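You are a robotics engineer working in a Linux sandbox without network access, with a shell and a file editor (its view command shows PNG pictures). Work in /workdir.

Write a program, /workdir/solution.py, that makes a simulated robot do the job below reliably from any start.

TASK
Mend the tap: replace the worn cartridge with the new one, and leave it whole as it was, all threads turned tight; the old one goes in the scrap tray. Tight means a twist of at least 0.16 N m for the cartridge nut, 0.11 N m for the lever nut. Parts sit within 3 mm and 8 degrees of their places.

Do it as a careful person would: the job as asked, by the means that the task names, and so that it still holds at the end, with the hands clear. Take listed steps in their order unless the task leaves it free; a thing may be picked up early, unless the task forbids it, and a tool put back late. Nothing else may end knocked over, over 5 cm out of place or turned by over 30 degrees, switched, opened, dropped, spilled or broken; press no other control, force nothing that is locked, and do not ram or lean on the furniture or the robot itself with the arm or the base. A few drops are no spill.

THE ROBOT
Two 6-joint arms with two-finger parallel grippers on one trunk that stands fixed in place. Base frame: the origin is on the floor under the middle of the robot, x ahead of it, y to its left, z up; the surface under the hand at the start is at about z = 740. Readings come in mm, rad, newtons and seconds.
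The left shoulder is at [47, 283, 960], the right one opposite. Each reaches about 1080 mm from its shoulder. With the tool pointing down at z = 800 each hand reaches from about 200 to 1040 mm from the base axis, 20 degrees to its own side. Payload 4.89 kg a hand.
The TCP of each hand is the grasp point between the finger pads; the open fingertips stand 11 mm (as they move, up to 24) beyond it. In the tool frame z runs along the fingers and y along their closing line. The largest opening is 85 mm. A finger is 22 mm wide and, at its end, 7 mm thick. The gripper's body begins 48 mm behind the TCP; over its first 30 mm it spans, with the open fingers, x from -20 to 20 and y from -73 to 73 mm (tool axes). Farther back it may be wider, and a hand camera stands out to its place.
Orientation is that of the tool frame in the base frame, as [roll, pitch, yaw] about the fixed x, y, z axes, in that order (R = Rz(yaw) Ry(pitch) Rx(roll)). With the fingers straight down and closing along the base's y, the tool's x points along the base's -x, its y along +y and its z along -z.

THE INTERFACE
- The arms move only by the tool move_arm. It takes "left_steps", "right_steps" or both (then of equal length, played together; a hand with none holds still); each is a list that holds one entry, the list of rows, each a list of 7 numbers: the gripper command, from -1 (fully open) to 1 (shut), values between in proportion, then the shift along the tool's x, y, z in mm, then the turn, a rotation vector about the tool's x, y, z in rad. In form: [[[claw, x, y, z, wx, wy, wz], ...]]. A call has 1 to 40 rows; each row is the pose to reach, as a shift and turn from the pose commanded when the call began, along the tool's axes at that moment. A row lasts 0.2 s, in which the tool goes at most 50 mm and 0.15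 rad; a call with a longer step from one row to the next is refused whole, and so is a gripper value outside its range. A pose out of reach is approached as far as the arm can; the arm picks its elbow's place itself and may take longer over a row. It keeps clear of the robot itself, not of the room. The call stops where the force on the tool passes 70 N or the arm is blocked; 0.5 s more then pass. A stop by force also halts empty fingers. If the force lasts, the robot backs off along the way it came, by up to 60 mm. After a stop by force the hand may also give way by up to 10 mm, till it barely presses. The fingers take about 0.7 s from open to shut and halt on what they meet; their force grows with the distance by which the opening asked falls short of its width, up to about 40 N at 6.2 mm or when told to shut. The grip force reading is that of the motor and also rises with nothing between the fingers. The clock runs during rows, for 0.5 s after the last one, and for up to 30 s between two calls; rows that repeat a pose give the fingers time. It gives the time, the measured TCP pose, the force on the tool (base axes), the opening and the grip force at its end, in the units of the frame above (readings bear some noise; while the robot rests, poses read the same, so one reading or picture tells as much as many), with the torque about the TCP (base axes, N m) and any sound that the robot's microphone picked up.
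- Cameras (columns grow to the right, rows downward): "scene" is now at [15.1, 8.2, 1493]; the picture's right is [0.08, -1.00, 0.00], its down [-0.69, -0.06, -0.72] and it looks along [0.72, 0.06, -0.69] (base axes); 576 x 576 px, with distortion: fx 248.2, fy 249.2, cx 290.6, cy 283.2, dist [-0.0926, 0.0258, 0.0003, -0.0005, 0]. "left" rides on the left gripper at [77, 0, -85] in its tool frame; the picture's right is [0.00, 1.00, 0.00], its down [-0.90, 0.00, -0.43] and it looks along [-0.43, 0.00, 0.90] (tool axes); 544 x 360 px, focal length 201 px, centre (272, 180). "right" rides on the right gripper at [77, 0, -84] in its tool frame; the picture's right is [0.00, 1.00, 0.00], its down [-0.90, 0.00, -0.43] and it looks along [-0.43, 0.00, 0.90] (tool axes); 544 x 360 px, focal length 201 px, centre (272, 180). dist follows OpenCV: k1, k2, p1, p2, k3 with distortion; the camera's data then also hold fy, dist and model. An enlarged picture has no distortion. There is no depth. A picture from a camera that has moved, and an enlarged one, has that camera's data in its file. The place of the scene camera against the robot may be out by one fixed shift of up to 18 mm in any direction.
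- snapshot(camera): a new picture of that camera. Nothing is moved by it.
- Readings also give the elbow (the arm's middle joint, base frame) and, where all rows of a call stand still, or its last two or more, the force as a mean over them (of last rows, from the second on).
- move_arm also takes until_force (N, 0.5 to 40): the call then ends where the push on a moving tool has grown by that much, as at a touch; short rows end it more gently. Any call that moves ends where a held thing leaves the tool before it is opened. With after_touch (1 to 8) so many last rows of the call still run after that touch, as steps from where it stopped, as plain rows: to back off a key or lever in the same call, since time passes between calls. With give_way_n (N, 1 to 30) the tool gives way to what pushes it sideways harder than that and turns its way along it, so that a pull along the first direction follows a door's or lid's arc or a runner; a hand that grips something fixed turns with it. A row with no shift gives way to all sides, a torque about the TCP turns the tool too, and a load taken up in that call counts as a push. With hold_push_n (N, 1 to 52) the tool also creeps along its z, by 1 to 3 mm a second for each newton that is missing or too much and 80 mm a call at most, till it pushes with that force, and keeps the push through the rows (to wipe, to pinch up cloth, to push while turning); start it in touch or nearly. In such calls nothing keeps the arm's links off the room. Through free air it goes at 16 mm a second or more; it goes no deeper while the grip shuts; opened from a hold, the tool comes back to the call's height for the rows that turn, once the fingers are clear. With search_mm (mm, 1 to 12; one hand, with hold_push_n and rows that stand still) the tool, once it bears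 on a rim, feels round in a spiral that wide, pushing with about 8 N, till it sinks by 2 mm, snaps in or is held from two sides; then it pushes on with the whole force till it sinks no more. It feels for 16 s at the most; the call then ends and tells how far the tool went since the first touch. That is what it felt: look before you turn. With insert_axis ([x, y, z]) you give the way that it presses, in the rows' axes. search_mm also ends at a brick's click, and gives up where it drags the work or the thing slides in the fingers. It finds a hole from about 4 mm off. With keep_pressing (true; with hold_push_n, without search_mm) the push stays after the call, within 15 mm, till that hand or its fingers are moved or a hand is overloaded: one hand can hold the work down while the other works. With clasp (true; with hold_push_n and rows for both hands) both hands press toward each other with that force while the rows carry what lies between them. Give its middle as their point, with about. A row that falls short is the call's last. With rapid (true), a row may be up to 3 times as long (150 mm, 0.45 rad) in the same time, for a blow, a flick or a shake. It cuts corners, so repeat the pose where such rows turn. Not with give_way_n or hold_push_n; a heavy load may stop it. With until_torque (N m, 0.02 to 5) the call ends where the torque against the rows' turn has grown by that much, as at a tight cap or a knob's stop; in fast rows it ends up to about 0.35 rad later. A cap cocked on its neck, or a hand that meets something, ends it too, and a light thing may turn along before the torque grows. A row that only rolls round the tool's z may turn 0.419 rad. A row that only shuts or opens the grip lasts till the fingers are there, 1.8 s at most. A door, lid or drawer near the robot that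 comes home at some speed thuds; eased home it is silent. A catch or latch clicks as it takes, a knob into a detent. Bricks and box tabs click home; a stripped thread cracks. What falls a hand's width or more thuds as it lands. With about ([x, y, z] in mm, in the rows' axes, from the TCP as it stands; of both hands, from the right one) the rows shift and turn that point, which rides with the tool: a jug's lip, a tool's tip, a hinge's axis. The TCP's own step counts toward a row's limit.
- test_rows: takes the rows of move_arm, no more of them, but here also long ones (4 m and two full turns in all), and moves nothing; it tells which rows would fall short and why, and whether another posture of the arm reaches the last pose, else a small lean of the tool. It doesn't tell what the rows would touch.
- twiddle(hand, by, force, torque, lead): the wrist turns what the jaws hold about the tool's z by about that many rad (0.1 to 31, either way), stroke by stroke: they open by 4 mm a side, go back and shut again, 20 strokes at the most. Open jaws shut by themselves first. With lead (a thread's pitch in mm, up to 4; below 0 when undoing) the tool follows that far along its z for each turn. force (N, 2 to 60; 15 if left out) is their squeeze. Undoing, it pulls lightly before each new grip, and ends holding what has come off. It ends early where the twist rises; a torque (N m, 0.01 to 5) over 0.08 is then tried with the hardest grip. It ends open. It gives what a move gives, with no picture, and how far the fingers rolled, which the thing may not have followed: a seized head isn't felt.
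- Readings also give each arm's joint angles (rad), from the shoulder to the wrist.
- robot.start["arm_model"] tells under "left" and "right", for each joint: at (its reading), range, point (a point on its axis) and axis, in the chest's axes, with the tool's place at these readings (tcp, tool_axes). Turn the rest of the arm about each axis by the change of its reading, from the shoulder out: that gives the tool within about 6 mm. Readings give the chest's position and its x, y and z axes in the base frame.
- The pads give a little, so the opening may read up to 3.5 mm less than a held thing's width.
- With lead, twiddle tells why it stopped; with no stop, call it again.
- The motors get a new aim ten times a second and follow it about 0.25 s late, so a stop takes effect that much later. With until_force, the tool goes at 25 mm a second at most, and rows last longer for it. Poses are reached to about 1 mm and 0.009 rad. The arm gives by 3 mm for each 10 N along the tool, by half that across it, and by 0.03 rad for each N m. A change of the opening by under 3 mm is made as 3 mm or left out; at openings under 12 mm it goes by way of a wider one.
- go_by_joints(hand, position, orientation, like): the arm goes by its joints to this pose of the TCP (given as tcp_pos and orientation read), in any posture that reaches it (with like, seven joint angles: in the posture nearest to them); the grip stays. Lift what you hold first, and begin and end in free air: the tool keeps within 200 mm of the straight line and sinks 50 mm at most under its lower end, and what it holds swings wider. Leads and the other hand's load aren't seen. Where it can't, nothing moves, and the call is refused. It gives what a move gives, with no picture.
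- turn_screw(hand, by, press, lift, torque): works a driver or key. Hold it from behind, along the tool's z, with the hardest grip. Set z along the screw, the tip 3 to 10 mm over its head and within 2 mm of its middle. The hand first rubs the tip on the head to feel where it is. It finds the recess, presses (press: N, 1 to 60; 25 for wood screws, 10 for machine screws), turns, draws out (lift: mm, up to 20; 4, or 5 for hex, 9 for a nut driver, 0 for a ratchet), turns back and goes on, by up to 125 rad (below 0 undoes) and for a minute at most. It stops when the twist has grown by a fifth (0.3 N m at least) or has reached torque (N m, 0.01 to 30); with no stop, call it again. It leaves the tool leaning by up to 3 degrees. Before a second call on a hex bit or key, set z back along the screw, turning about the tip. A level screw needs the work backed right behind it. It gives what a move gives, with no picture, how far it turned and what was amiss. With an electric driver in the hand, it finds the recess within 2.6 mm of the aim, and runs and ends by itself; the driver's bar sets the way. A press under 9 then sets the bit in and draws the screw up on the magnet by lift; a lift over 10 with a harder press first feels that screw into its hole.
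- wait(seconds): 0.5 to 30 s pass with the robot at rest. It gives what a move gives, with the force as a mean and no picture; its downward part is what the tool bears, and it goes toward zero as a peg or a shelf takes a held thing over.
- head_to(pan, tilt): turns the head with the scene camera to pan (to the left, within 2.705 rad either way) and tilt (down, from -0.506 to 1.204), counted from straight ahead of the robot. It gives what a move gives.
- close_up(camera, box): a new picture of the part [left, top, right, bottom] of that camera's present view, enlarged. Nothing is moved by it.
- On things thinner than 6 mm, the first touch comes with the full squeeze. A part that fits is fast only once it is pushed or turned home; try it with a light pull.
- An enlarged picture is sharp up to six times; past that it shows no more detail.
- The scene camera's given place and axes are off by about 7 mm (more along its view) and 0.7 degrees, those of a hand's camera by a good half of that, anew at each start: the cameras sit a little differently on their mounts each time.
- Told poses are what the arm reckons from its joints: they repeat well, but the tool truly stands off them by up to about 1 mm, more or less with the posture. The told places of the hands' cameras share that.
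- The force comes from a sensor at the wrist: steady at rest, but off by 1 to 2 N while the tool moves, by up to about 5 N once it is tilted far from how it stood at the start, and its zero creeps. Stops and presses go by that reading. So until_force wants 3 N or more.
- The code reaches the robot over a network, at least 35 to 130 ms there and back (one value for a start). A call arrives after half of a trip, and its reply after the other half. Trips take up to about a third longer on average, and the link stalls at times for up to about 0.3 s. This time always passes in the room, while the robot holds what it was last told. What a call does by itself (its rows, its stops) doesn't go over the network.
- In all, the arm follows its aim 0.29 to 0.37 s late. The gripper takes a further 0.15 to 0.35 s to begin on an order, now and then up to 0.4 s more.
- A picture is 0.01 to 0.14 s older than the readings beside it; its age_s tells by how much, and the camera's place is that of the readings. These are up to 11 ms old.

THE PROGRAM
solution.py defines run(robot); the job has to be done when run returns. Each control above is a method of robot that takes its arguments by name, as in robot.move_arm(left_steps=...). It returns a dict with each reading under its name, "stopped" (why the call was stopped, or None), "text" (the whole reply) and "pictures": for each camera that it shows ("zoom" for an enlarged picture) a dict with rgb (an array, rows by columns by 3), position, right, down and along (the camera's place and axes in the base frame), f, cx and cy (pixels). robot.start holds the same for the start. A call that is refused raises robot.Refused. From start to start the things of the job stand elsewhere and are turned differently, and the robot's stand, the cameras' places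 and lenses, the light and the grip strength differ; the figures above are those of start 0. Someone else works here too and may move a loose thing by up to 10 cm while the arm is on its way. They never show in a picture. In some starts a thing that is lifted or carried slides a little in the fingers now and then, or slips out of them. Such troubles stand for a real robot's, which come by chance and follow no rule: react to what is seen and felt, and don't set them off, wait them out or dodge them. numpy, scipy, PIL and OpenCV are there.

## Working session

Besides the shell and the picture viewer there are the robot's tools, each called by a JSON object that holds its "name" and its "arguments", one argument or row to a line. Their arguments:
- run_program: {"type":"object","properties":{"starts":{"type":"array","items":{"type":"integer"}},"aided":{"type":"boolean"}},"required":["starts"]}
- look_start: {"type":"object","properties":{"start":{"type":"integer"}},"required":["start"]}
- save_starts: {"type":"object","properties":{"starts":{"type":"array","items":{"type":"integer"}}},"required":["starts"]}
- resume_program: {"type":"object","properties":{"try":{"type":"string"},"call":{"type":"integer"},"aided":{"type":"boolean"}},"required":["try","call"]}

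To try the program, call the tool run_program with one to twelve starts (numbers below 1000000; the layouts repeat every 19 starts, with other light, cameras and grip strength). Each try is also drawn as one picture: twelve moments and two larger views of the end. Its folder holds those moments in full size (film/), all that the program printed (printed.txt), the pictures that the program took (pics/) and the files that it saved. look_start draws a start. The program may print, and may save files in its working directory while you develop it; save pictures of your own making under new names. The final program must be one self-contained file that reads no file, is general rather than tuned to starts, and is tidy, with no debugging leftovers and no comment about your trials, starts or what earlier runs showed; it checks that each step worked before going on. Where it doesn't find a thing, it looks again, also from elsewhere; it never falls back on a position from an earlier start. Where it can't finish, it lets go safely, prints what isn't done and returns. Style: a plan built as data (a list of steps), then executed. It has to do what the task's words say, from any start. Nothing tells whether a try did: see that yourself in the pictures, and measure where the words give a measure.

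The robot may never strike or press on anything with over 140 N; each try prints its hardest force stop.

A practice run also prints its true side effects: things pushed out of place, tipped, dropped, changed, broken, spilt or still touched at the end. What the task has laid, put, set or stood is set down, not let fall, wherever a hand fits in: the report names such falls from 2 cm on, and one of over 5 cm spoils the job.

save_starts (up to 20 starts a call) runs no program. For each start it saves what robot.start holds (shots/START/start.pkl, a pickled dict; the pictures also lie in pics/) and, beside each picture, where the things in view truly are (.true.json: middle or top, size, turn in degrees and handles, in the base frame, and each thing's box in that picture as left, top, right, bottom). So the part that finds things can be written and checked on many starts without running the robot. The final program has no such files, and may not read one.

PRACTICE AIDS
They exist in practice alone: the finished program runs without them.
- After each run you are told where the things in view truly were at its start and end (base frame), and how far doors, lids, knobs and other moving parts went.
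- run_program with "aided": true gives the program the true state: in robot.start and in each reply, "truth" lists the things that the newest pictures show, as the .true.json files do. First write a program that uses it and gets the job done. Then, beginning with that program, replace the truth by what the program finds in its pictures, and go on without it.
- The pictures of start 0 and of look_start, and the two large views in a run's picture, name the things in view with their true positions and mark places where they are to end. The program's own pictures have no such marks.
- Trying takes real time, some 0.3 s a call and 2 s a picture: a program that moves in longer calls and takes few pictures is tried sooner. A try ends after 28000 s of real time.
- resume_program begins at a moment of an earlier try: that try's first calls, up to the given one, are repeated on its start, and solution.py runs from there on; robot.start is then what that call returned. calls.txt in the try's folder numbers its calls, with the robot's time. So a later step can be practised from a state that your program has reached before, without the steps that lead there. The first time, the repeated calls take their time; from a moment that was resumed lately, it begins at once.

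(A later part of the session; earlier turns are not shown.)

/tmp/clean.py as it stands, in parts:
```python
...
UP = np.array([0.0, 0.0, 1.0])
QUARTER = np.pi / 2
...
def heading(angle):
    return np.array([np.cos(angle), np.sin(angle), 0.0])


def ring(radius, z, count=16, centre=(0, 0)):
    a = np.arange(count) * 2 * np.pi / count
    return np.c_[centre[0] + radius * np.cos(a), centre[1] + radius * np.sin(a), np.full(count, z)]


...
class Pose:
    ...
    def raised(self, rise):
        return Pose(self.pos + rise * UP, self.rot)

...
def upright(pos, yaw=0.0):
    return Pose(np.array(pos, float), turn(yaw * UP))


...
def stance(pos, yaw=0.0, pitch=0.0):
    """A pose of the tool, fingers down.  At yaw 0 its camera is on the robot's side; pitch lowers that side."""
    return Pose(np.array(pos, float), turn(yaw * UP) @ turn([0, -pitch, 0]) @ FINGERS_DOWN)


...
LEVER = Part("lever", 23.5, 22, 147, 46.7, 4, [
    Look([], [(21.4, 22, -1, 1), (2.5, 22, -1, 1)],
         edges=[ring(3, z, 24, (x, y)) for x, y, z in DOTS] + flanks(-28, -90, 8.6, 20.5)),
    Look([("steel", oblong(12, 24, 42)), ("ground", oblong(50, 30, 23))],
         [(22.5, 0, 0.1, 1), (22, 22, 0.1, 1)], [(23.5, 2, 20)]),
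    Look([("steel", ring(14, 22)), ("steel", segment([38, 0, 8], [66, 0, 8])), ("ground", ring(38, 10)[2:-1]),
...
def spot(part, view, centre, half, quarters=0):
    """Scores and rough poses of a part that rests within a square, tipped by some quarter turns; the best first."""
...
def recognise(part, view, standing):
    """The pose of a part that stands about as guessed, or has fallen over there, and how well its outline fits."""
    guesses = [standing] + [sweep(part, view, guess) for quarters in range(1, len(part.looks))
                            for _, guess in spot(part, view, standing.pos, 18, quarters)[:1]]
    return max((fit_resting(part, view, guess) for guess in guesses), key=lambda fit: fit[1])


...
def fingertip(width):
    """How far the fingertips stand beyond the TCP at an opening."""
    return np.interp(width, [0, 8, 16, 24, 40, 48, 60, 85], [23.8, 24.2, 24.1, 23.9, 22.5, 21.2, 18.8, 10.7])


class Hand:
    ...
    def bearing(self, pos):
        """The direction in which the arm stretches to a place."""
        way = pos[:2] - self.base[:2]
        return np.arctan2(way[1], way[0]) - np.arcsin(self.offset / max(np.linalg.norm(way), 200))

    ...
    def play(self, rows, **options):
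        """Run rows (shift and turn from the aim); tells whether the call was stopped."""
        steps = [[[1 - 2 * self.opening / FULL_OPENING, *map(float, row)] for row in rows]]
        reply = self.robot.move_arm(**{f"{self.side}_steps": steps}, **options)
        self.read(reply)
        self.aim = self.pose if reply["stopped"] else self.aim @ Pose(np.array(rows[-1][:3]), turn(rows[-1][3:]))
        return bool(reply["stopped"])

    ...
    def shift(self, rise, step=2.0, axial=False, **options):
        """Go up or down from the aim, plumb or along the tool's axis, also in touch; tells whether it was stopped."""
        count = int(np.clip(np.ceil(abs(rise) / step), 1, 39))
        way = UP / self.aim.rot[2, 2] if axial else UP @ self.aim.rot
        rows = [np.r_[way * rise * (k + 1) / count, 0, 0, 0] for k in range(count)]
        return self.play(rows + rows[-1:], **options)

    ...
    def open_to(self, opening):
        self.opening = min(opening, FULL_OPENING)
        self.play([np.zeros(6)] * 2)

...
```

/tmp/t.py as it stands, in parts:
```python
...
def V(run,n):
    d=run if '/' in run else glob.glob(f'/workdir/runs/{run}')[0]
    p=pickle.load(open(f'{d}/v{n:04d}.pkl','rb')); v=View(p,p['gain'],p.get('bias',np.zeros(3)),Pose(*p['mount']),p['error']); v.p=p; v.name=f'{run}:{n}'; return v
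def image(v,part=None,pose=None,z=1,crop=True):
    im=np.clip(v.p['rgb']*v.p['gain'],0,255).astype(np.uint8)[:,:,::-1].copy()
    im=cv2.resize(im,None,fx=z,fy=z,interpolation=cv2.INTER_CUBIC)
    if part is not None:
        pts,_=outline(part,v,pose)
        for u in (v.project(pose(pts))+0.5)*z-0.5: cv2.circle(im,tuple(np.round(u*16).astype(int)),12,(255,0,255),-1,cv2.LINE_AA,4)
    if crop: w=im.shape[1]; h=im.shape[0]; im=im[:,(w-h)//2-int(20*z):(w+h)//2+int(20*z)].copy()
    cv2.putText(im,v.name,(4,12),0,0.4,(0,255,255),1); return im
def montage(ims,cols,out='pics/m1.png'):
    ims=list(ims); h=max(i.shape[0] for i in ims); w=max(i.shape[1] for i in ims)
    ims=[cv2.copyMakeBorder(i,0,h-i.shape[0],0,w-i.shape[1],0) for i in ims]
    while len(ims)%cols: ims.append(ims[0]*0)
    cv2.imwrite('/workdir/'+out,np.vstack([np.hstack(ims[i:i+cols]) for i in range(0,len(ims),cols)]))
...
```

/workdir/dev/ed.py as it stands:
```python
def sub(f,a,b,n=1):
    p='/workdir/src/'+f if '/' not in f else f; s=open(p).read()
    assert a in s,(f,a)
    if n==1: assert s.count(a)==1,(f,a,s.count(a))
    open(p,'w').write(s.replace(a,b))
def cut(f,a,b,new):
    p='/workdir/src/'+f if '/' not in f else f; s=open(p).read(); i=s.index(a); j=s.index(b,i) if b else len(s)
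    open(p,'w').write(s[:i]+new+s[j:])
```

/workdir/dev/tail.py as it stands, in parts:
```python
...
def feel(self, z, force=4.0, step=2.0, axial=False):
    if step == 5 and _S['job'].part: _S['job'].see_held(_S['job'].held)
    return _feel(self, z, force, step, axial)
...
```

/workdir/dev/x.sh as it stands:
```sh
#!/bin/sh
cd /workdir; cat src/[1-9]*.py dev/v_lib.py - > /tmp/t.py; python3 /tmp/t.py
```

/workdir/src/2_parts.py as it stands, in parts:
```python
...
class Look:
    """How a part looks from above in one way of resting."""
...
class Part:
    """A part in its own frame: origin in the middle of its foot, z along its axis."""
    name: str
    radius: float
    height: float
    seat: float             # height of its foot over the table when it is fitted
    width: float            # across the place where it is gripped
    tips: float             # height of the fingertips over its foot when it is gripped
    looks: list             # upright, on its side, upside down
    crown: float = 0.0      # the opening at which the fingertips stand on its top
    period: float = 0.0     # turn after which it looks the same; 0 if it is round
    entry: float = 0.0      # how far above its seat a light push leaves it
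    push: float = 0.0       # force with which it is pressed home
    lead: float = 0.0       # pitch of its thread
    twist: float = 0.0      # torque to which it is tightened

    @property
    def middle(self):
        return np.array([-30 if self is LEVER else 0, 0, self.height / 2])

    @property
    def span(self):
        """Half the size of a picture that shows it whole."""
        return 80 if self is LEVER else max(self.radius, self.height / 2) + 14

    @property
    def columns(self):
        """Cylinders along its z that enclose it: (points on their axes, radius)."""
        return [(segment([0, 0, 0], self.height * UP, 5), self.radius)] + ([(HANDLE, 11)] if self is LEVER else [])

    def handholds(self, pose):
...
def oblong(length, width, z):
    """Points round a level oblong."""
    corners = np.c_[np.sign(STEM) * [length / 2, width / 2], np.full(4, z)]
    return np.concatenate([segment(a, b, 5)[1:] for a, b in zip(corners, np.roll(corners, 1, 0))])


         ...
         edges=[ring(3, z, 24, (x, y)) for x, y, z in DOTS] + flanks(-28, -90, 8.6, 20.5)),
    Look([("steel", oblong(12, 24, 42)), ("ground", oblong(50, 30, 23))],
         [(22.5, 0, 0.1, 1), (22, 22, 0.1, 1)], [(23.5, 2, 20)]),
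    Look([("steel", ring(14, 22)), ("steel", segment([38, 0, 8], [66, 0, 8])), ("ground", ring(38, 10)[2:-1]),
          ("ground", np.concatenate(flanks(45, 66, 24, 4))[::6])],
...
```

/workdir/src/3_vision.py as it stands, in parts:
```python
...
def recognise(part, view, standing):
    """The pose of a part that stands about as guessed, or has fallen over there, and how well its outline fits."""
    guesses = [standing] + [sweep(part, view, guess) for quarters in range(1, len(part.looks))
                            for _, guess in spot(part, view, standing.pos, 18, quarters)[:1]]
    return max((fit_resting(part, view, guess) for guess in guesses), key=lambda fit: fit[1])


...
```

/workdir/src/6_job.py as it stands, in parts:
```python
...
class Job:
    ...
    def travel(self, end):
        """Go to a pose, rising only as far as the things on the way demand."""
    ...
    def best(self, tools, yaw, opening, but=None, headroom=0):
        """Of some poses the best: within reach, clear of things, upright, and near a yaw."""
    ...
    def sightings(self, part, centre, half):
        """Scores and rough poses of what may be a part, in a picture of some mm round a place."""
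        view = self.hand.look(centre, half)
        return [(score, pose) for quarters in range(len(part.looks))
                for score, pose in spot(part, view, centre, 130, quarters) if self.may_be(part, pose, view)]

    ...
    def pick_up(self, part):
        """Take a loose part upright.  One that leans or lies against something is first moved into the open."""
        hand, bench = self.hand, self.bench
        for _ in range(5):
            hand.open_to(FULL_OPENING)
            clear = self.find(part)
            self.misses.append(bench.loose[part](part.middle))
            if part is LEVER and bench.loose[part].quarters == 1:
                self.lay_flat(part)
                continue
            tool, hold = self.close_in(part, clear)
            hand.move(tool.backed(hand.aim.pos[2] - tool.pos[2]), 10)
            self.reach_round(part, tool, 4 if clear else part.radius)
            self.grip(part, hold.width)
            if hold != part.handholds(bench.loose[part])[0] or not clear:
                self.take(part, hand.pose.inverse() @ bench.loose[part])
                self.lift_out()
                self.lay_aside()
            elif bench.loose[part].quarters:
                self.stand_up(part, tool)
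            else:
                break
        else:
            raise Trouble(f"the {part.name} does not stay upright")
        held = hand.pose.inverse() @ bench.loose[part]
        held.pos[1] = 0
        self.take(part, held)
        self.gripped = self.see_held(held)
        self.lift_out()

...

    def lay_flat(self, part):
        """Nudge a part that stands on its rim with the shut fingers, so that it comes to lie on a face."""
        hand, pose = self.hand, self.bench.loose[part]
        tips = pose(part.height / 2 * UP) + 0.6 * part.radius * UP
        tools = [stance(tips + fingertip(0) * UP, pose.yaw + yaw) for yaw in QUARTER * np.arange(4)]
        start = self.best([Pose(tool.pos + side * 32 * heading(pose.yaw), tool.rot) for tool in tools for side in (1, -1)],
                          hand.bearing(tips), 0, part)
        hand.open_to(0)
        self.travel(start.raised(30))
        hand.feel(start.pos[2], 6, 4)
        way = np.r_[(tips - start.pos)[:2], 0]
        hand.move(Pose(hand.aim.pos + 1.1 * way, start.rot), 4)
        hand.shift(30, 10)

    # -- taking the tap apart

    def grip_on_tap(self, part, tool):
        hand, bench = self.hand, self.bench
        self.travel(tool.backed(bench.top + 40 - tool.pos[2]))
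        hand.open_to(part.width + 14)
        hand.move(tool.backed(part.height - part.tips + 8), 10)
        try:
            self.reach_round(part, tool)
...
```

```bash
cd /workdir; cp dev/solution_053.py solution.py; for s in 151 154; do echo == $s; awk '$3+0>425 || $2+0>425' runs/056_start$s/log.txt | grep -E "recognise|lay_flat|TROUBLE|stand_up|find =" | cut -c1-215 | sed 's/   */ /g' | head -24; done; grep -B8 -m1 "TROUBLE" runs/056_start156/log.txt | cut -c1-240
```

```text
== 151
[ 287 434.8] < recognise lever V287 P([530.49 298.38 739.2 ] y15.0 t0.0) = [P([519.9 298.56 762.7 ] y16.3 t90.0),0.47] TRUE@435 c[520.0, 335.0, 758.0] z[726.0, 790.0] y106.0 tilt90
[ 287 434.8] < find = True TRUE@435 c[520.0, 335.0, 758.0] z[726.0, 790.0] y106.0 tilt90
[ 287 434.8] > lay_flat lever
[ 298 453.5] < recognise lever V298 P([504.46 298.4 739.2 ] y15.0 t0.0) = [P([494.29 295.97 762.7 ] y3.4 t90.0),0.50] TRUE@454 c[503.0, 332.0, 758.0] z[726.0, 790.0] y93.0 tilt90
[ 298 453.5] < find = True TRUE@454 c[503.0, 332.0, 758.0] z[726.0, 790.0] y93.0 tilt90
[ 298 453.5] > lay_flat lever
[ 309 471.5] < recognise lever V309 P([479.27 296.62 739.2 ] y165.0 t0.0) = [P([468.17 303.68 762.7 ] y-3.7 t90.0),0.31] TRUE@472 c[485.0, 332.0, 758.0] z[726.0, 790.0] y80.0 tilt90
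[ 310 471.5] < recognise lever V310 P([482.52 296.62 739.2 ] y75.0 t0.0) = [P([468.7 304.39 762.7 ] y-8.2 t90.0),0.43] TRUE@472 c[485.0, 332.0, 758.0] z[726.0, 790.0] y80.0 tilt90
[ 311 471.5] < recognise lever V311 P([635.27 426.62 739.2 ] y-45.0 t0.0) = [P([643.98 443.68 761.2 ] y35.8 t0.0),0.24] TRUE@472 c[485.0, 332.0, 758.0] z[726.0, 790.0] y80.0 tilt90
[ 312 471.5] < recognise lever V312 P([628.77 173.12 739.2 ] y-0.0 t0.0) = [P([648.35 173.94 762.7 ] y-123.9 t90.0),0.28] TRUE@472 c[485.0, 332.0, 758.0] z[726.0, 790.0] y80.0 tilt90
[ 341 495.3] < recognise lever V341 P([476.25 295.25 739.2 ] y165.0 t0.0) = [P([467.76 299.76 762.7 ] y-10.3 t90.0),0.46] TRUE@495 c[485.0, 332.0, 758.0] z[726.0, 790.0] y80.0 tilt90
[ 342 495.3] < recognise lever V342 P([486. 298.5 739.2] y75.0 t0.0) = [P([467.87 300.46 762.7 ] y-15.3 t90.0),0.27] TRUE@495 c[485.0, 332.0, 758.0] z[726.0, 790.0] y80.0 tilt90
[ 343 495.3] < recognise lever V343 P([609.5 428.5 739.2] y135.0 t0.0) = [P([620.06 447.38 761.2 ] y35.6 t0.0),0.25] TRUE@495 c[485.0, 332.0, 758.0] z[726.0, 790.0] y80.0 tilt90
[ 344 495.3] < recognise lever V344 P([609.5 168.5 739.2] y30.0 t0.0) = [P([612.48 131.82 762.7 ] y56.0 t90.0),0.31] TRUE@495 c[485.0, 332.0, 758.0] z[726.0, 790.0] y80.0 tilt90
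[ 348 504.2] < recognise lever V348 P([953. 298.5 739.2] y90.0 t0.0) = [P([948.26 311.22 762.7 ] y-167.6 t90.0),0.25] TRUE@504 c[485.0, 332.0, 758.0] z[726.0, 790.0] y80.0 tilt90
[ 349 504.2] < recognise lever V349 P([959.5 204.25 739.2 ] y-15.0 t0.0) = [P([953.14 212.14 762.7 ] y-87.9 t90.0),0.31] TRUE@504 c[485.0, 332.0, 758.0] z[726.0, 790.0] y80.0 tilt90
[ 350 504.2] < recognise lever V350 P([949.75 194.5 739.2 ] y120.0 t0.0) = [P([961.6 211.66 761.2 ] y94.3 t0.0),0.26] TRUE@504 c[485.0, 332.0, 758.0] z[726.0, 790.0] y80.0 tilt90
[ 351 504.2] < recognise lever V351 P([946.5 308.25 739.2 ] y30.0 t0.0) = [P([955.21 296.41 761.2 ] y-85.8 t0.0),0.31] TRUE@504 c[485.0, 332.0, 758.0] z[726.0, 790.0] y80.0 tilt90
[ 355 511.1] < recognise lever V355 P([949.75 314.75 739.2 ] y90.0 t0.0) = [P([957.03 295.7 761.2 ] y1.2 t0.0),0.22] TRUE@511 c[485.0, 332.0, 758.0] z[726.0, 790.0] y80.0 tilt90
[ 356 511.1] < recognise lever V356 P([933.5 350.5 739.2] y165.0 t0.0) = [P([948.52 370.16 761.2 ] y93.8 t0.0),0.29] TRUE@511 c[485.0, 332.0, 758.0] z[726.0, 790.0] y80.0 tilt90
[ 357 511.1] < recognise lever V357 P([940. 318. 739.2] y15.0 t0.0) = [P([950.43 313.42 762.7 ] y-172.0 t90.0),0.24] TRUE@511 c[485.0, 332.0, 758.0] z[726.0, 790.0] y80.0 tilt90
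[ 358 511.1] < recognise lever V358 P([943.25 383. 739.2 ] y165.0 t0.0) = [P([948.12 370.15 761.2 ] y93.3 t0.0),0.29] TRUE@511 c[485.0, 332.0, 758.0] z[726.0, 790.0] y80.0 tilt90
[ 362 520.5] < recognise lever V362 P([934. 638.75 739.2 ] y90.0 t0.0) = [P([945.92 620.89 762.7 ] y56.0 t90.0),0.28] TRUE@520 c[485.0, 332.0, 758.0] z[726.0, 790.0] y80.0 tilt90
[ 363 520.5] < recognise lever V363 P([761.75 791.5 739.2 ] y165.0 t0.0) = [P([781.14 817.2 762.7 ] y-90.0 t90.0),0.16] TRUE@520 c[485.0, 332.0, 758.0] z[726.0, 790.0] y80.0 tilt90
== 154
[ 289 457.5] < recognise lever V289 P([483.6 271.57 739.9 ] y-0.0 t0.0) = [P([472.57 270.18 763.4 ] y9.7 t90.0),0.37] TRUE@458 c[477.0, 306.0, 758.0] z[726.0, 790.0] y103.0 tilt90
[ 290 457.5] < recognise lever V290 P([493.35 278.07 739.9 ] y105.0 t0.0) = [P([472.72 270.47 763.4 ] y8.9 t90.0),0.36] TRUE@458 c[477.0, 306.0, 758.0] z[726.0, 790.0] y103.0 tilt90
[ 291 457.5] < recognise lever V291 P([503.1 105.82 739.9 ] y30.0 t0.0) = [P([496.04 103.69 763.4 ] y37.3 t90.0),0.20] TRUE@458 c[477.0, 306.0, 758.0] z[726.0, 790.0] y103.0 tilt90
[ 292 457.5] < recognise lever V292 P([629.85 242.32 739.9 ] y150.0 t0.0) = [P([618.23 227.07 763.4 ] y70.3 t90.0),0.17] TRUE@458 c[477.0, 306.0, 758.0] z[726.0, 790.0] y103.0 tilt90
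[ 326 491.2] < recognise lever V326 P([833.25 590. 739.9 ] y75.0 t0.0) = [P([847.76 599.39 763.4 ] y-122.1 t90.0),0.24] TRUE@491 c[477.0, 306.0, 758.0] z[726.0, 790.0] y103.0 tilt90
[ 327 491.2] < recognise lever V327 P([820.25 583.5 739.9 ] y-15.0 t0.0) = [P([850.78 597.47 763.4 ] y-121.9 t90.0),0.25] TRUE@491 c[477.0, 306.0, 758.0] z[726.0, 790.0] y103.0 tilt90
[ 333 503.9] < recognise lever V333 P([897.75 78. 739.9 ] y15.0 t0.0) = [P([903.97 69.64 761.9 ] y20.0 t0.0),0.24] TRUE@504 c[477.0, 306.0, 758.0] z[726.0, 790.0] y103.0 tilt90
[ 334 503.9] < recognise lever V334 P([858.75 198.25 739.9 ] y-60.0 t0.0) = [P([865.43 189.54 761.9 ] y91.3 t0.0),0.24] TRUE@504 c[477.0, 306.0, 758.0] z[726.0, 790.0] y103.0 tilt90
[ 335 503.9] < recognise lever V335 P([845.75 214.5 739.9 ] y15.0 t0.0) = [P([855.22 222.75 763.4 ] y-170.8 t90.0),0.19] TRUE@504 c[477.0, 306.0, 758.0] z[726.0, 790.0] y103.0 tilt90
[ 336 503.9] < recognise lever V336 P([858.75 185.25 739.9 ] y45.0 t0.0) = [P([861.14 204.72 763.4 ] y-165.4 t90.0),0.23] TRUE@504 c[477.0, 306.0, 758.0] z[726.0, 790.0] y103.0 tilt90
[ 373 551.0] < recognise lever V373 P([865.75 583.5 739.9 ] y75.0 t0.0) = [P([892.18 583.73 763.4 ] y-122.2 t90.0),0.39] TRUE@551 c[477.0, 306.0, 758.0] z[726.0, 790.0] y103.0 tilt90
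[ 380 562.8] < recognise lever V380 P([495.75 275.75 739.9 ] y105.0 t0.0) = [P([472.75 270.15 763.4 ] y9.0 t90.0),0.32] TRUE@563 c[477.0, 306.0, 758.0] z[726.0, 790.0] y103.0 tilt90
[ 381 562.8] < recognise lever V381 P([482.75 275.75 739.9 ] y15.0 t0.0) = [P([472.56 273.21 763.4 ] y21.0 t90.0),0.39] TRUE@563 c[477.0, 306.0, 758.0] z[726.0, 790.0] y103.0 tilt90
[ 382 562.8] < recognise lever V382 P([609.5 142.5 739.9] y-105.0 t0.0) = [P([610.85 138.66 763.4 ] y-122.1 t90.0),0.32] TRUE@563 c[477.0, 306.0, 758.0] z[726.0, 790.0] y103.0 tilt90
[ 383 562.8] < recognise lever V383 P([612.75 396. 739.9 ] y120.0 t0.0) = [P([609.55 419.07 763.4 ] y-53.4 t90.0),0.22] TRUE@563 c[477.0, 306.0, 758.0] z[726.0, 790.0] y103.0 tilt90
[ 387 572.2] < recognise lever V387 P([901. 81.25 739.9 ] y15.0 t0.0) = [P([900.47 84.77 763.4 ] y-73.8 t90.0),0.45] TRUE@572 c[477.0, 306.0, 758.0] z[726.0, 790.0] y103.0 tilt90
[ 387 572.2] < find = True TRUE@572 c[477.0, 306.0, 758.0] z[726.0, 790.0] y103.0 tilt90
[ 387 572.2] > lay_flat lever
[ 400 595.3] < recognise lever V400 P([858.04 197.71 739.9 ] y30.0 t0.0) = [P([872.77 192.43 761.9 ] y-72.4 t0.0),0.26] TRUE@595 c[477.0, 306.0, 758.0] z[726.0, 790.0] y103.0 tilt90
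[ 401 595.3] < recognise lever V401 P([897.04 74.21 739.9 ] y135.0 t0.0) = [P([907. 85.97 763.4 ] y-68.9 t90.0),0.35] TRUE@595 c[477.0, 306.0, 758.0] z[726.0, 790.0] y103.0 tilt90
[ 432 623.7] < recognise lever V432 P([833.25 590. 739.9 ] y-105.0 t0.0) = [P([846.18 573.14 763.4 ] y57.7 t90.0),0.31] TRUE@624 c[477.0, 306.0, 758.0] z[726.0, 790.0] y103.0 tilt90
[ 436 630.8] < recognise lever V436 P([495.75 272.5 739.9 ] y105.0 t0.0) = [P([471.95 273.68 763.4 ] y16.9 t90.0),0.34] TRUE@631 c[477.0, 306.0, 758.0] z[726.0, 790.0] y103.0 tilt90
[ 437 630.8] < recognise lever V437 P([486. 272.5 739.9] y15.0 t0.0) = [P([472.14 273.13 763.4 ] y21.1 t90.0),0.26] TRUE@631 c[477.0, 306.0, 758.0] z[726.0, 790.0] y103.0 tilt90
[ 438 630.8] < recognise lever V438 P([609.5 139.25 755.9 ] y-120.0 t0.0) = [P([587.53 128.02 779.4 ] y58.0 t90.0),0.28] TRUE@631 c[477.0, 306.0, 758.0] z[726.0, 790.0] y103.0 tilt90
[ 265  441.0] . 3 [ 0.4   1.8  -0.15 34.83 -0.   -0.   -0.  ]  -> [763.7, 393.7, 775.0] F [0.4, -0.3, -2.0] T -0.06 w 25.1 q -2.78  
[ 265  441.0] > reach_round  lever P([761.31 392.4  770.76] y-140.4 t37.2)
[ 266  442.3]  . 3 [0.4  0.   0.   5.18 0.   0.   0.  ] {'until_force': 6} -> [761.3, 392.3, 770.8] F [0.5, 0.1, -2.1] T -0.02 w 25.1 q -2.78  
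[ 266  442.3] > grip  lever 17.50
[ 267  443.9]  . 2 [1. 0. 0. 0. 0. 0. 0.]  -> [761.3, 392.3, 770.9] F [0.5, 0.0, -2.0] T -0.04 w 18.0 q -2.78  
[ 267  443.9] > take  lever P([-34.32  -0.    64.85] y-0.0 t37.2)
[ 267  443.9] > lift  40
[ 268  445.6]  . 6 [  1.   -24.19   0.06 -31.86   0.     0.     0.  ]  -> [761.6, 392.3, 810.7] F [-0.2, -0.7, -2.4] T -0.08 w 0.0 q -2.78 stopped in row 6 (left hand): the held thing left the tool; the commanded pose is now the measured on
[ 268  445.6]  ! TROUBLE lift the lever slipped out of the fingers
```

```bash
cd /workdir; dev/x.sh <<'EOF'
ims=[]
for run,n,c in (('056_start151',287,(530,298)),('056_start151',298,(504,298)),('056_start151',309,(479,297)),('056_start154',289,(483,271)),('056_start154',380,(483,271)),('056_start154',387,(901,81))):
    v=V(run,n); pose,share=recognise(LEVER,v,upright([*c,v.p['level']])); im=image(v,LEVER,pose,1.4); ims.append(im)
montage(ims,3)
EOF
grep -hE "recognise.*t0.0\),.*tilt180" runs/056_*/log.txt | cut -c1-200 | sed 's/   */ /g'
```

```text
[ 174 266.8] < recognise lever V174 P([546.62 239.7 739.2 ] y15.0 t0.0) = [P([550.85 240.13 761.2 ] y16.4 t0.0),0.69] TRUE@267 c[585.0, 251.0, 751.0] z[740.0, 762.0] y-72.0 tilt180
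[ 177 271.4] < recognise lever V177 P([550.85 240.13 739.2 ] y16.4 t0.0) = [P([551. 239.99 761.2 ] y17.9 t0.0),0.68] TRUE@271 c[585.0, 251.0, 751.0] z[740.0, 762.0] y-72.0 tilt180
[ 581 777.6] < recognise lever V581 P([435.51 303.01 739.2 ] y60.0 t0.0) = [P([431.92 303.27 761.2 ] y52.4 t0.0),0.70] TRUE@778 c[453.0, 332.0, 751.0] z[740.0, 762.0] y-36.0 tilt180
[ 584 784.2] < recognise lever V584 P([431.92 303.27 739.2 ] y52.4 t0.0) = [P([431.63 303.44 761.2 ] y56.1 t0.0),0.63] TRUE@784 c[453.0, 332.0, 751.0] z[740.0, 762.0] y-36.0 tilt180
[ 175 279.0] < recognise lever V175 P([499.87 203.79 739.9 ] y15.0 t0.0) = [P([498.62 211.26 761.9 ] y13.1 t0.0),0.67] TRUE@279 c[534.0, 219.0, 751.0] z[740.0, 762.0] y-77.0 tilt180
[ 178 284.0] < recognise lever V178 P([498.62 211.26 739.9 ] y13.1 t0.0) = [P([499.03 210.58 761.9 ] y13.1 t0.0),0.67] TRUE@284 c[534.0, 219.0, 751.0] z[740.0, 762.0] y-77.0 tilt180
[ 173 284.9] < recognise lever V173 P([713.13 347.57 739.9 ] y-150.0 t0.0) = [P([709.51 350.51 761.9 ] y-140.3 t0.0),0.80] TRUE@285 c[682.0, 327.0, 751.0] z[740.0, 762.0] y130.0 tilt180
[ 176 292.5] < recognise lever V176 P([709.51 350.51 739.9 ] y-140.3 t0.0) = [P([709.67 350.39 761.9 ] y-138.8 t0.0),0.72] TRUE@292 c[682.0, 327.0, 751.0] z[740.0, 762.0] y130.0 tilt180
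```

View /workdir/pics/m1.png

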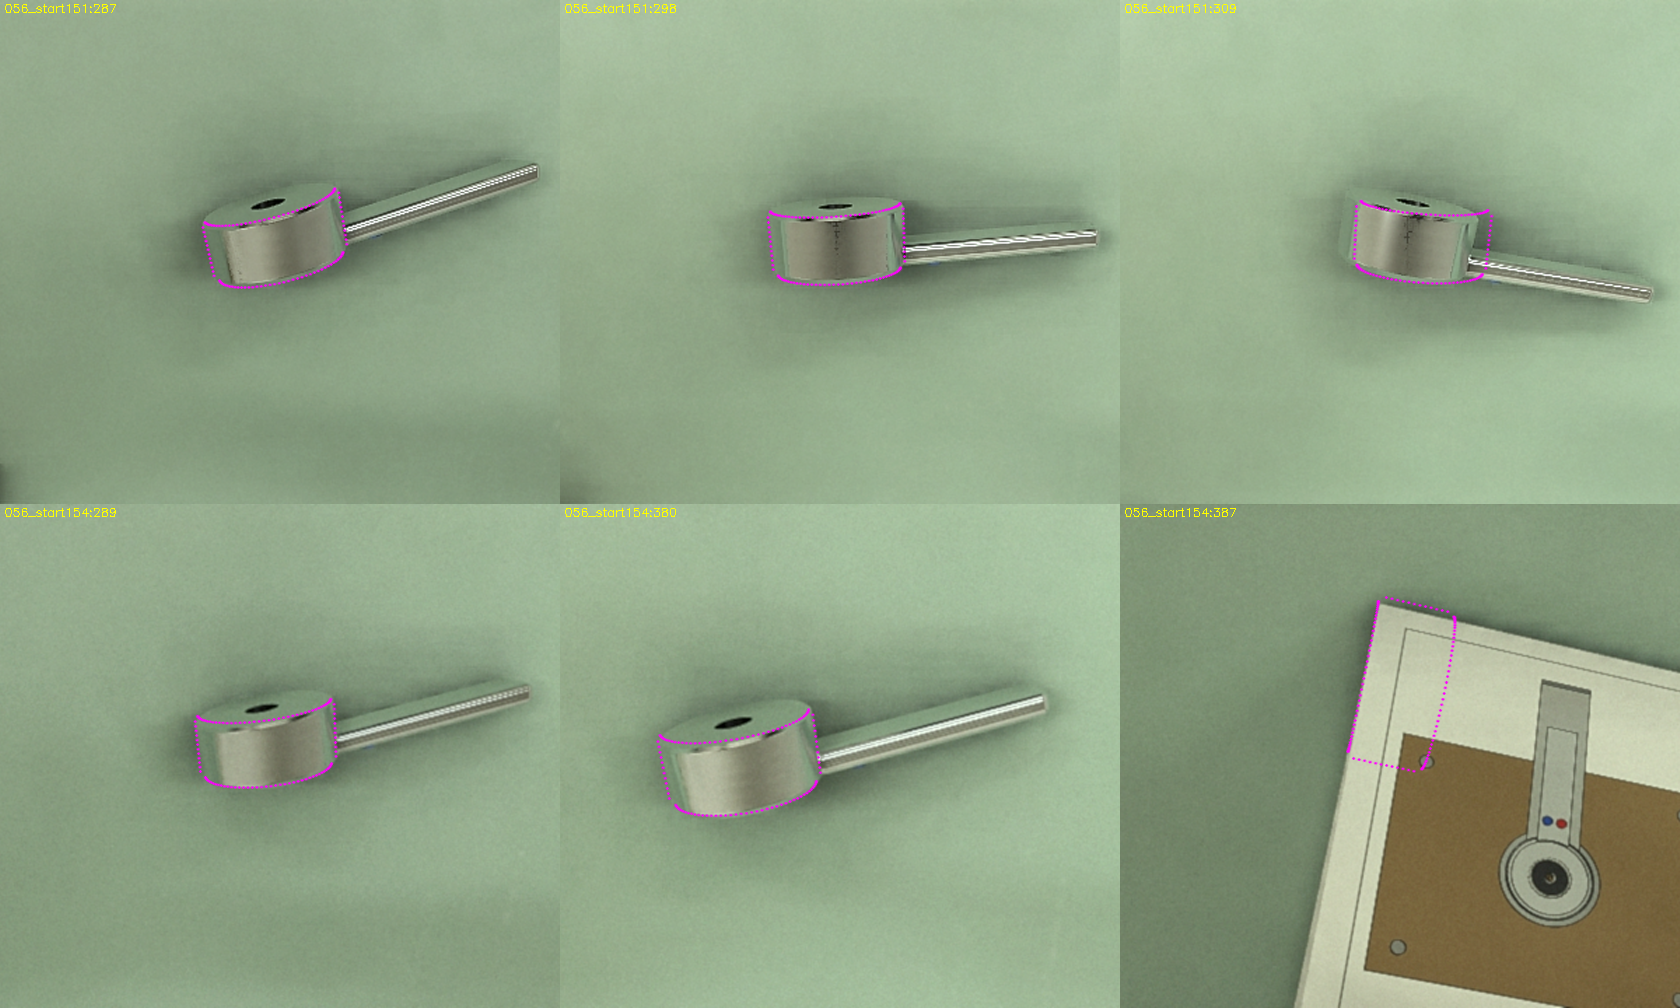

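```bash
cd /workdir/dev; python3 - <<'EOF'
from ed import *
sub('2_parts.py', """    Look([("steel", oblong(12, 24, 42)), ("ground", oblong(50, 30, 23))],
""", """    Look([("steel", oblong(12, 24, 42))] + [("ground", ring(38, 23)[k:k + 3]) for k in (6, 10, 13)]
         + [("ground", ring(38, 23)[:3])],
""")
sub('2_parts.py', """    Look([("steel", oblong(12, 24, 42))] + [("ground", ring(38, 23)[k:k + 3]) for k in (6, 10, 13)]
         + [("ground", ring(38, 23)[:3])],
""", """    Look([("steel", oblong(12, 24, 42))] + [("ground", arc) for arc in np.split(np.roll(ring(38, 23), -6, 0)[:12], 4)],
""")
cut('6_job.py', "    def lay_flat(self, part):", "    # -- taking the tap apart", '''    def lay_flat(self, part):
        """Nudge a part that stands on its rim over on to a face.  The shut fingers push upwards, or it would only slide."""
        hand, pose = self.hand, self.bench.loose[part]
        over = pose(part.height / 2 * UP) + (2 + fingertip(0)) * UP
        start = self.best([stance(over + side * (part.height / 2 + 14) * heading(pose.yaw), pose.yaw + yaw)
                           for side in (1, -1) for yaw in (QUARTER, -QUARTER)], hand.bearing(over), 0, part)
        hand.open_to(0)
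        self.travel(start.raised(40))
        if not hand.feel(start.pos[2], 6, 4):
            way = (1.55 * (over - start.pos) + 21 * UP) @ hand.aim.rot
            hand.play([np.r_[share * way, 0, 0, 0] for share in np.linspace(0.1, 1, 10)], until_force=5)
        hand.shift(30, 10)

''')
EOF
cd ..; dev/x.sh <<'EOF'
for run in ('056_start151','056_start154'):
    k=0
    for l in open(f'/workdir/runs/{run}/log.txt'):
        m=re.search(r'recognise lever V(\d+) P\(\[\s*([-\d.]+)\s+([-\d.]+)\s+([-\d.]+)\s*\].*,([\d.]+)\] TRUE.* c\[([\d.]+), ([-\d.]+).*tilt(\d+)',l)
        if m and m[8]=='90':
            v=V(run,int(m[1])); c=np.array([float(m[i]) for i in (2,3,4)]); true=np.hypot(c[0]-float(m[6]),c[1]-float(m[7]))<60
            s=[(q,round(float(x[0]),2)) for q in (1,2) for x in spot(LEVER,v,c,18,q)[:1]]
            if true or s and k<25: k+=not true; print(run[-3:],m[1],'TRUE ' if true else 'false',c.round(),s,m[5])
EOF
```

```text
151 287 TRUE  [530. 298. 739.] [(1, 0.99), (2, 0.89)] 0.47
151 298 TRUE  [504. 298. 739.] [(1, 0.98), (2, 0.87)] 0.50
151 309 TRUE  [479. 297. 739.] [(1, 0.98), (2, 0.84)] 0.31
151 310 TRUE  [483. 297. 739.] [(1, 0.98), (2, 0.82)] 0.43
151 311 false [635. 427. 739.] [(1, 0.98), (2, 0.8)] 0.24
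151 312 false [629. 173. 739.] [(1, 0.95), (2, 0.72)] 0.28
151 341 TRUE  [476. 295. 739.] [(1, 0.98), (2, 0.84)] 0.46
151 342 TRUE  [486. 298. 739.] [(1, 0.98), (2, 0.84)] 0.27
151 343 false [610. 428. 739.] [(1, 0.99), (2, 0.81)] 0.25
151 344 false [610. 168. 739.] [(1, 0.96), (2, 0.81)] 0.31
151 348 false [953. 298. 739.] [(1, 0.92), (2, 0.92)] 0.25
151 349 false [960. 204. 739.] [(1, 0.95), (2, 0.92)] 0.31
151 350 false [950. 194. 739.] [(1, 0.95), (2, 0.93)] 0.26
151 351 false [946. 308. 739.] [(1, 0.92), (2, 0.92)] 0.31
151 355 false [950. 315. 739.] [(1, 0.92), (2, 0.91)] 0.22
151 356 false [934. 350. 739.] [(1, 0.93), (2, 0.91)] 0.29
151 357 false [940. 318. 739.] [(1, 0.92), (2, 0.91)] 0.24
151 358 false [943. 383. 739.] [(1, 0.93), (2, 0.91)] 0.29
151 362 false [934. 639. 739.] [(1, 0.92), (2, 0.78)] 0.28
151 363 false [762. 792. 739.] [(1, 0.69), (2, 0.67)] 0.16
151 393 TRUE  [480. 295. 739.] [(1, 0.98), (2, 0.83)] 0.41
151 394 TRUE  [486. 298. 739.] [(1, 0.98), (2, 0.83)] 0.25
151 395 false [606. 168. 739.] [(1, 0.96), (2, 0.79)] 0.26
151 396 false [606. 425. 739.] [(1, 0.99), (2, 0.83)] 0.26
151 400 false [905. 619. 739.] [(1, 0.97), (2, 0.75)] 0.23
151 404 false [934. 619. 739.] [(1, 0.91), (2, 0.78)] 0.16
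151 408 false [943. 619. 739.] [(1, 0.91), (2, 0.79)] 0.26
151 437 false [950. 312. 739.] [(1, 0.92), (2, 0.9)] 0.23
151 438 false [937. 341. 739.] [(1, 0.92), (2, 0.89)] 0.22
151 439 false [940. 373. 739.] [(1, 0.93), (2, 0.91)] 0.24
151 440 false [943. 308. 739.] [(1, 0.92), (2, 0.9)] 0.26
151 444 false [950. 315. 739.] [(1, 0.92), (2, 0.91)] 0.19
151 445 false [937. 350. 739.] [(1, 0.93), (2, 0.89)] 0.24
151 490 TRUE  [480. 295. 739.] [(1, 0.98), (2, 0.83)] 0.42
151 491 TRUE  [486. 298. 739.] [(1, 0.98), (2, 0.84)] 0.48
151 492 TRUE  [483. 354. 739.] [(1, 0.84), (2, 0.68)] 0.23
151 548 TRUE  [453. 301. 739.] [(1, 0.99), (2, 0.86)] 0.65
151 559 TRUE  [430. 318. 739.] [(1, 0.99), (2, 0.85)] 0.69
151 570 TRUE  [408. 335. 739.] [(1, 0.99), (2, 0.83)] 0.70
154 289 TRUE  [484. 272. 740.] [(1, 0.94), (2, 0.82)] 0.37
154 290 TRUE  [493. 278. 740.] [(1, 0.94), (2, 0.81)] 0.36
154 291 false [503. 106. 740.] [(1, 0.9), (2, 0.53)] 0.20
154 292 false [630. 242. 740.] [(1, 0.92)] 0.17
154 326 false [833. 590. 740.] [(1, 1.0), (2, 0.87)] 0.24
154 327 false [820. 584. 740.] [(1, 0.98), (2, 0.75)] 0.25
154 333 false [898.  78. 740.] [(1, 0.91), (2, 0.88)] 0.24
154 334 false [859. 198. 740.] [(1, 0.88), (2, 0.85)] 0.24
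154 335 false [846. 214. 740.] [(1, 0.9), (2, 0.83)] 0.19
154 336 false [859. 185. 740.] [(1, 0.9), (2, 0.86)] 0.23
154 373 false [866. 584. 740.] [(1, 0.97), (2, 0.8)] 0.39
154 380 TRUE  [496. 276. 740.] [(1, 0.94), (2, 0.82)] 0.32
154 381 TRUE  [483. 276. 740.] [(1, 0.94), (2, 0.82)] 0.39
154 382 false [610. 142. 740.] [(1, 0.89), (2, 0.69)] 0.32
154 383 false [613. 396. 740.] [(1, 0.9), (2, 0.66)] 0.22
154 387 false [901.  81. 740.] [(1, 0.91), (2, 0.87)] 0.45
154 400 false [858. 198. 740.] [(1, 0.89), (2, 0.84)] 0.26
154 401 false [897.  74. 740.] [(1, 0.92), (2, 0.87)] 0.35
154 432 false [833. 590. 740.] [(1, 0.98), (2, 0.82)] 0.31
154 436 TRUE  [496. 272. 740.] [(1, 0.94), (2, 0.83)] 0.34
154 437 TRUE  [486. 272. 740.] [(1, 0.95), (2, 0.82)] 0.26
154 438 false [610. 139. 756.] [(1, 0.92), (2, 0.71)] 0.28
154 439 false [613. 243. 740.] [(1, 0.94), (2, 0.51)] 0.17
154 446 false [648. 590. 740.] [(1, 0.99), (2, 0.83)] 0.29
154 478 false [866. 580. 740.] [(1, 0.97), (2, 0.83)] 0.29
154 482 false [930. 740. 740.] [(1, 0.79), (2, 0.72)] 0.25
154 489 TRUE  [483. 276. 740.] [(1, 0.94), (2, 0.82)] 0.31
154 490 TRUE  [496. 276. 740.] [(1, 0.95), (2, 0.81)] 0.36
154 491 false [616. 136. 756.] [(1, 0.89), (2, 0.68)] 0.29
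154 492 false [616. 243. 740.] [(1, 0.92)] 0.16
154 526 false [859. 198. 740.] [(1, 0.9), (2, 0.83)] 0.20
154 531 false [781. 454. 740.] [(1, 0.91), (2, 0.77)] 0.30
154 532 false [784. 422. 740.] [(1, 0.86), (2, 0.75)] 0.28
154 622 TRUE  [467. 272. 740.] [(1, 0.93), (2, 0.79)] 0.47
154 623 TRUE  [458. 272. 740.] [(1, 0.94), (2, 0.8)] 0.50
154 666 TRUE  [457. 266. 740.] [(1, 0.93), (2, 0.8)] 0.38
154 667 TRUE  [470. 269. 740.] [(1, 0.93), (2, 0.81)] 0.43
154 711 TRUE  [457. 266. 740.] [(1, 0.93), (2, 0.8)] 0.46
154 713 TRUE  [466. 266. 740.] [(1, 0.93), (2, 0.82)] 0.41
154 888 TRUE  [457. 266. 740.] [(1, 0.94), (2, 0.83)] 0.37
154 890 TRUE  [470. 269. 740.] [(1, 0.92), (2, 0.81)] 0.46
154 933 TRUE  [457. 266. 740.] [(1, 0.93), (2, 0.8)] 0.39
154 934 TRUE  [466. 266. 740.] [(1, 0.93), (2, 0.8)] 0.43
154 1080 TRUE  [430. 273. 740.] [(1, 0.94), (2, 0.81)] 0.29
154 1081 TRUE  [440. 273. 740.] [(1, 0.95), (2, 0.8)] 0.50
154 1083 TRUE  [453. 328. 740.] [(1, 0.84), (2, 0.64)] 0.22
154 1113 TRUE  [428. 272. 740.] [(1, 0.93), (2, 0.79)] 0.29
154 1114 TRUE  [440. 272. 740.] [(1, 0.93), (2, 0.82)] 0.36
154 1249 TRUE  [431. 272. 740.] [(1, 0.93), (2, 0.79)] 0.27
154 1250 TRUE  [440. 272. 740.] [(1, 0.94), (2, 0.8)] 0.39
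154 1252 TRUE  [447. 315. 740.] [(1, 0.85), (2, 0.66)] 0.22
```

```bash
cd /workdir/dev; python3 - <<'EOF'
from ed import *
cut('6_job.py', "    def lay_flat(self, part):", "    # -- taking the tap apart", "")
sub('6_job.py', """            if part is LEVER and bench.loose[part].quarters == 1:
                self.lay_flat(part)
                continue
""", "")
cut('2_parts.py', '    Look([("steel", oblong(12, 24, 42))]', '    Look([("steel", ring(14, 22))', "    None,\n")
sub('2_parts.py', "    looks: list             # upright, on its side, upside down\n", "    looks: list             # upright, on its side, upside down; None where it is not known\n")
sub('2_parts.py', """    @property
    def span(self):""", """    @property
    def ways(self):
        \"\"\"The quarter turns by which it may be found tipped.\"\"\"
        return [quarters for quarters, look in enumerate(self.looks) if look]

    @property
    def span(self):""")
sub('3_vision.py', "for quarters in range(1, len(part.looks))", "for quarters in part.ways[1:]")
sub('6_job.py', "for quarters in range(len(part.looks))", "for quarters in part.ways")
sub('/workdir/dev/tail.py', "    if step == 5 and _S['job'].part: _S", "    if step == 5 and _S['job'].part and _S['job'].part is not LEVER: _S")
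EOF
cd ..; diff -r src_053 src; ls runs/056_start156/*.pkl | head -30 | tr '\n' ' '; sed -n '474,486p' runs/053_start156/calls.txt
```

```text
diff -r src_053/2_parts.py src/2_parts.py
29c29
<     looks: list             # upright, on its side, upside down
---
>     looks: list             # upright, on its side, upside down; None where it is not known
41a42,46
>     def ways(self):
>         """The quarter turns by which it may be found tipped."""
>         return [quarters for quarters, look in enumerate(self.looks) if look]
> 
>     @property
61a67,70
>     def has_heading(self, quarters):
>         """Whether its rough shape points one way when it is tipped by some quarter turns."""
>         return quarters == 1 or self is LEVER
> 
73a83
> HANDLE_WIDTH, HANDLE_TIPS = 17.5, [-52, 0, 11.7]      # where the fingertips go to turn the lever over
82a93,97
> def flanks(start, end, aside, z):
>     """Two level lines, on either side of the x axis."""
>     return [segment([start, y, z], [end, y, z], 24) for y in (-aside, aside)]
> 
> 
104,105c119,123
<          edges=[ring(3, z, 24, (x, y)) for x, y, z in DOTS]
<          + [segment([-28, y, 20.5], [-90, y, 20.5], 24) for y in (-8.6, 8.6)]),
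---
>          edges=[ring(3, z, 24, (x, y)) for x, y, z in DOTS] + flanks(-28, -90, 8.6, 20.5)),
>     None,
>     Look([("steel", ring(14, 22)), ("steel", segment([38, 0, 8], [66, 0, 8])), ("ground", ring(38, 10)[2:-1]),
>           ("ground", np.concatenate(flanks(45, 66, 24, 4))[::6])],
>          [(22.3, 0, -1, 1), (6, 0, -1, 1)], edges=flanks(-32, -90, 8.4, 16)),
diff -r src_053/3_vision.py src/3_vision.py
76,77c76,77
< def peaks(score, grid, least, apart):
<     """Indices of the three highest separate peaks of a score on a grid."""
---
> def peaks(score, grid, least, apart, count):
>     """Indices of the highest separate peaks of a score on a grid."""
79c79
<     while score.max() > least and len(found) < 3:
---
>     while score.max() > least and len(found) < count:
95c95
<     return [upright(grid[v, u], yaws[scores[:, v, u].argmax()]) for v, u in peaks(scores.max(0), grid, 0.4, size[1])]
---
>     return [upright(grid[v, u], yaws[scores[:, v, u].argmax()]) for v, u in peaks(scores.max(0), grid, 0.4, size[1], 3)]
167c167
<     if part is LEVER:
---
>     if part is LEVER:       # it is upright if its dots show
169,170c169,173
<         return [(1.0, dots[2])] if dots else []
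<     yaws, cells = (ROUND, 40) if quarters == 1 else ([0.0], 110)
---
>         if not quarters:
>             return [(1.0, dots[2])] if dots else []
>         if dots:
>             return []
>     yaws, cells = (ROUND, 40) if part.has_heading(quarters) else ([0.0], 110)
178c181
<             for v, u in peaks(best, grid, 0.5, 30)]
---
>             for v, u in peaks(best, grid, 0.5, 30, 8)]
287c290
<     for yaw in np.radians(np.arange(0, 360, 4)) if guess.quarters == 1 else [0.0]:
---
>     for yaw in np.radians(np.arange(0, 360, 4)) if part.has_heading(guess.quarters) else [0.0]:
298c301
<     guesses = [standing] + [sweep(part, view, guess) for quarters in range(1, len(part.looks))
---
>     guesses = [standing] + [sweep(part, view, guess) for quarters in part.ways[1:]
diff -r src_053/6_job.py src/6_job.py
173c173
<         return [(score, pose) for quarters in range(len(part.looks))
---
>         return [(score, pose) for quarters in part.ways
237,239d236
<         if pose.quarters:
<             return self.fallen_grasps(part, pose, hold)
<         yaws = pose.yaw + np.arange(0, 2 * np.pi - 0.1, min(part.period, np.pi)) if part.period else ROUND
241c238,244
<             yaws = np.add.outer(yaws, ASKEW).ravel()
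---
>             yaws = pose.yaw + np.r_[ASKEW, ASKEW + np.pi]
>         elif pose.quarters == 1:
>             yaws = pose.yaw + QUARTER * hold.endwise + np.array([0, np.pi])
>         else:
>             yaws = pose.yaw + np.arange(0, 2 * np.pi - 0.1, min(part.period, np.pi)) if part.period else ROUND
>         if pose.quarters:
>             return self.fallen_grasps(part, pose, hold, yaws)
418c421
<     def fallen_grasps(self, part, pose, hold):
---
>     def fallen_grasps(self, part, pose, hold, yaws):
421d423
<         yaws = ROUND if pose.quarters == 2 else pose.yaw + QUARTER * hold.endwise + np.array([0, np.pi])
429c431,432
<         The fingertips sit in the corner between the side that it rests on and the one that it comes to rest on."""
---
>         The fingertips sit in the corner between the side that it rests on and the one that it comes to rest on.
>         The lever is held by its handle instead, which goes over the top."""
433,435d435
<             back = part.radius if tipped == 2 else part.height / 2
<             tips = place + sense * (1.5 + 11 * np.cos(lean) - back) * heading(yaw) + (1.5 + 11 * abs(np.sin(lean))) * UP
<             tool = stance(tips, yaw, lean) @ upright([0, 0, -fingertip(2 * part.radius)])
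436a437,442
>             if part is LEVER:
>                 tips, width = pose(HANDLE_TIPS), HANDLE_WIDTH
>             else:
>                 back, width = part.radius if tipped == 2 else part.height / 2, 2 * part.radius
>                 tips = place + sense * (1.5 + 11 * np.cos(lean) - back) * heading(yaw) + (1.5 + 11 * abs(np.sin(lean))) * UP
>             tool = stance(tips, yaw, lean) @ upright([0, 0, -fingertip(width)])
457c463,465
<         self.take(part, hand.pose.inverse() @ part.resting(self.bench.under(part, pose), tool.yaw, quarters))
---
>         if part is not LEVER:       # a round part may be taken to point as the tool does
>             pose = part.resting(self.bench.under(part, pose), tool.yaw, quarters)
>         self.take(part, hand.pose.inverse() @ pose)
460a469,472
>         if part is LEVER:
>             self.let_go()
>             self.travel(steps[0][1].backed(30))
>             width = HANDLE_WIDTH
runs/056_start156/v0004.pkl runs/056_start156/v0005.pkl runs/056_start156/v0007.pkl runs/056_start156/v0009.pkl runs/056_start156/v0010.pkl runs/056_start156/v0012.pkl runs/056_start156/v0013.pkl runs/056_start156/v0015.pkl runs/056_start156/v0017.pkl runs/056_start156/v0019.pkl runs/056_start156/v0021.pkl runs/056_start156/v0023.pkl runs/056_start156/v0024.pkl runs/056_start156/v0032.pkl runs/056_start156/v0033.pkl runs/056_start156/v0034.pkl runs/056_start156/v0035.pkl runs/056_start156/v0036.pkl runs/056_start156/v0037.pkl runs/056_start156/v0038.pkl runs/056_start156/v0039.pkl runs/056_start156/v0040.pkl runs/056_start156/v0041.pkl runs/056_start156/v0042.pkl runs/056_start156/v0043.pkl runs/056_start156/v0044.pkl runs/056_start156/v0045.pkl runs/056_start156/v0046.pkl runs/056_start156/v0047.pkl runs/056_start156/v0048.pkl 474 808.5 s close_up
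475 808.6 s close_up
476 808.6 s close_up
477 808.7 s close_up
478 812.4 s move_arm
479 813.6 s move_arm
480 813.6 s snapshot
481 813.7 s close_up
482 813.8 s close_up
483 813.8 s close_up
484 813.9 s close_up
485 814.0 s close_up
486 814.1 s close_up
```

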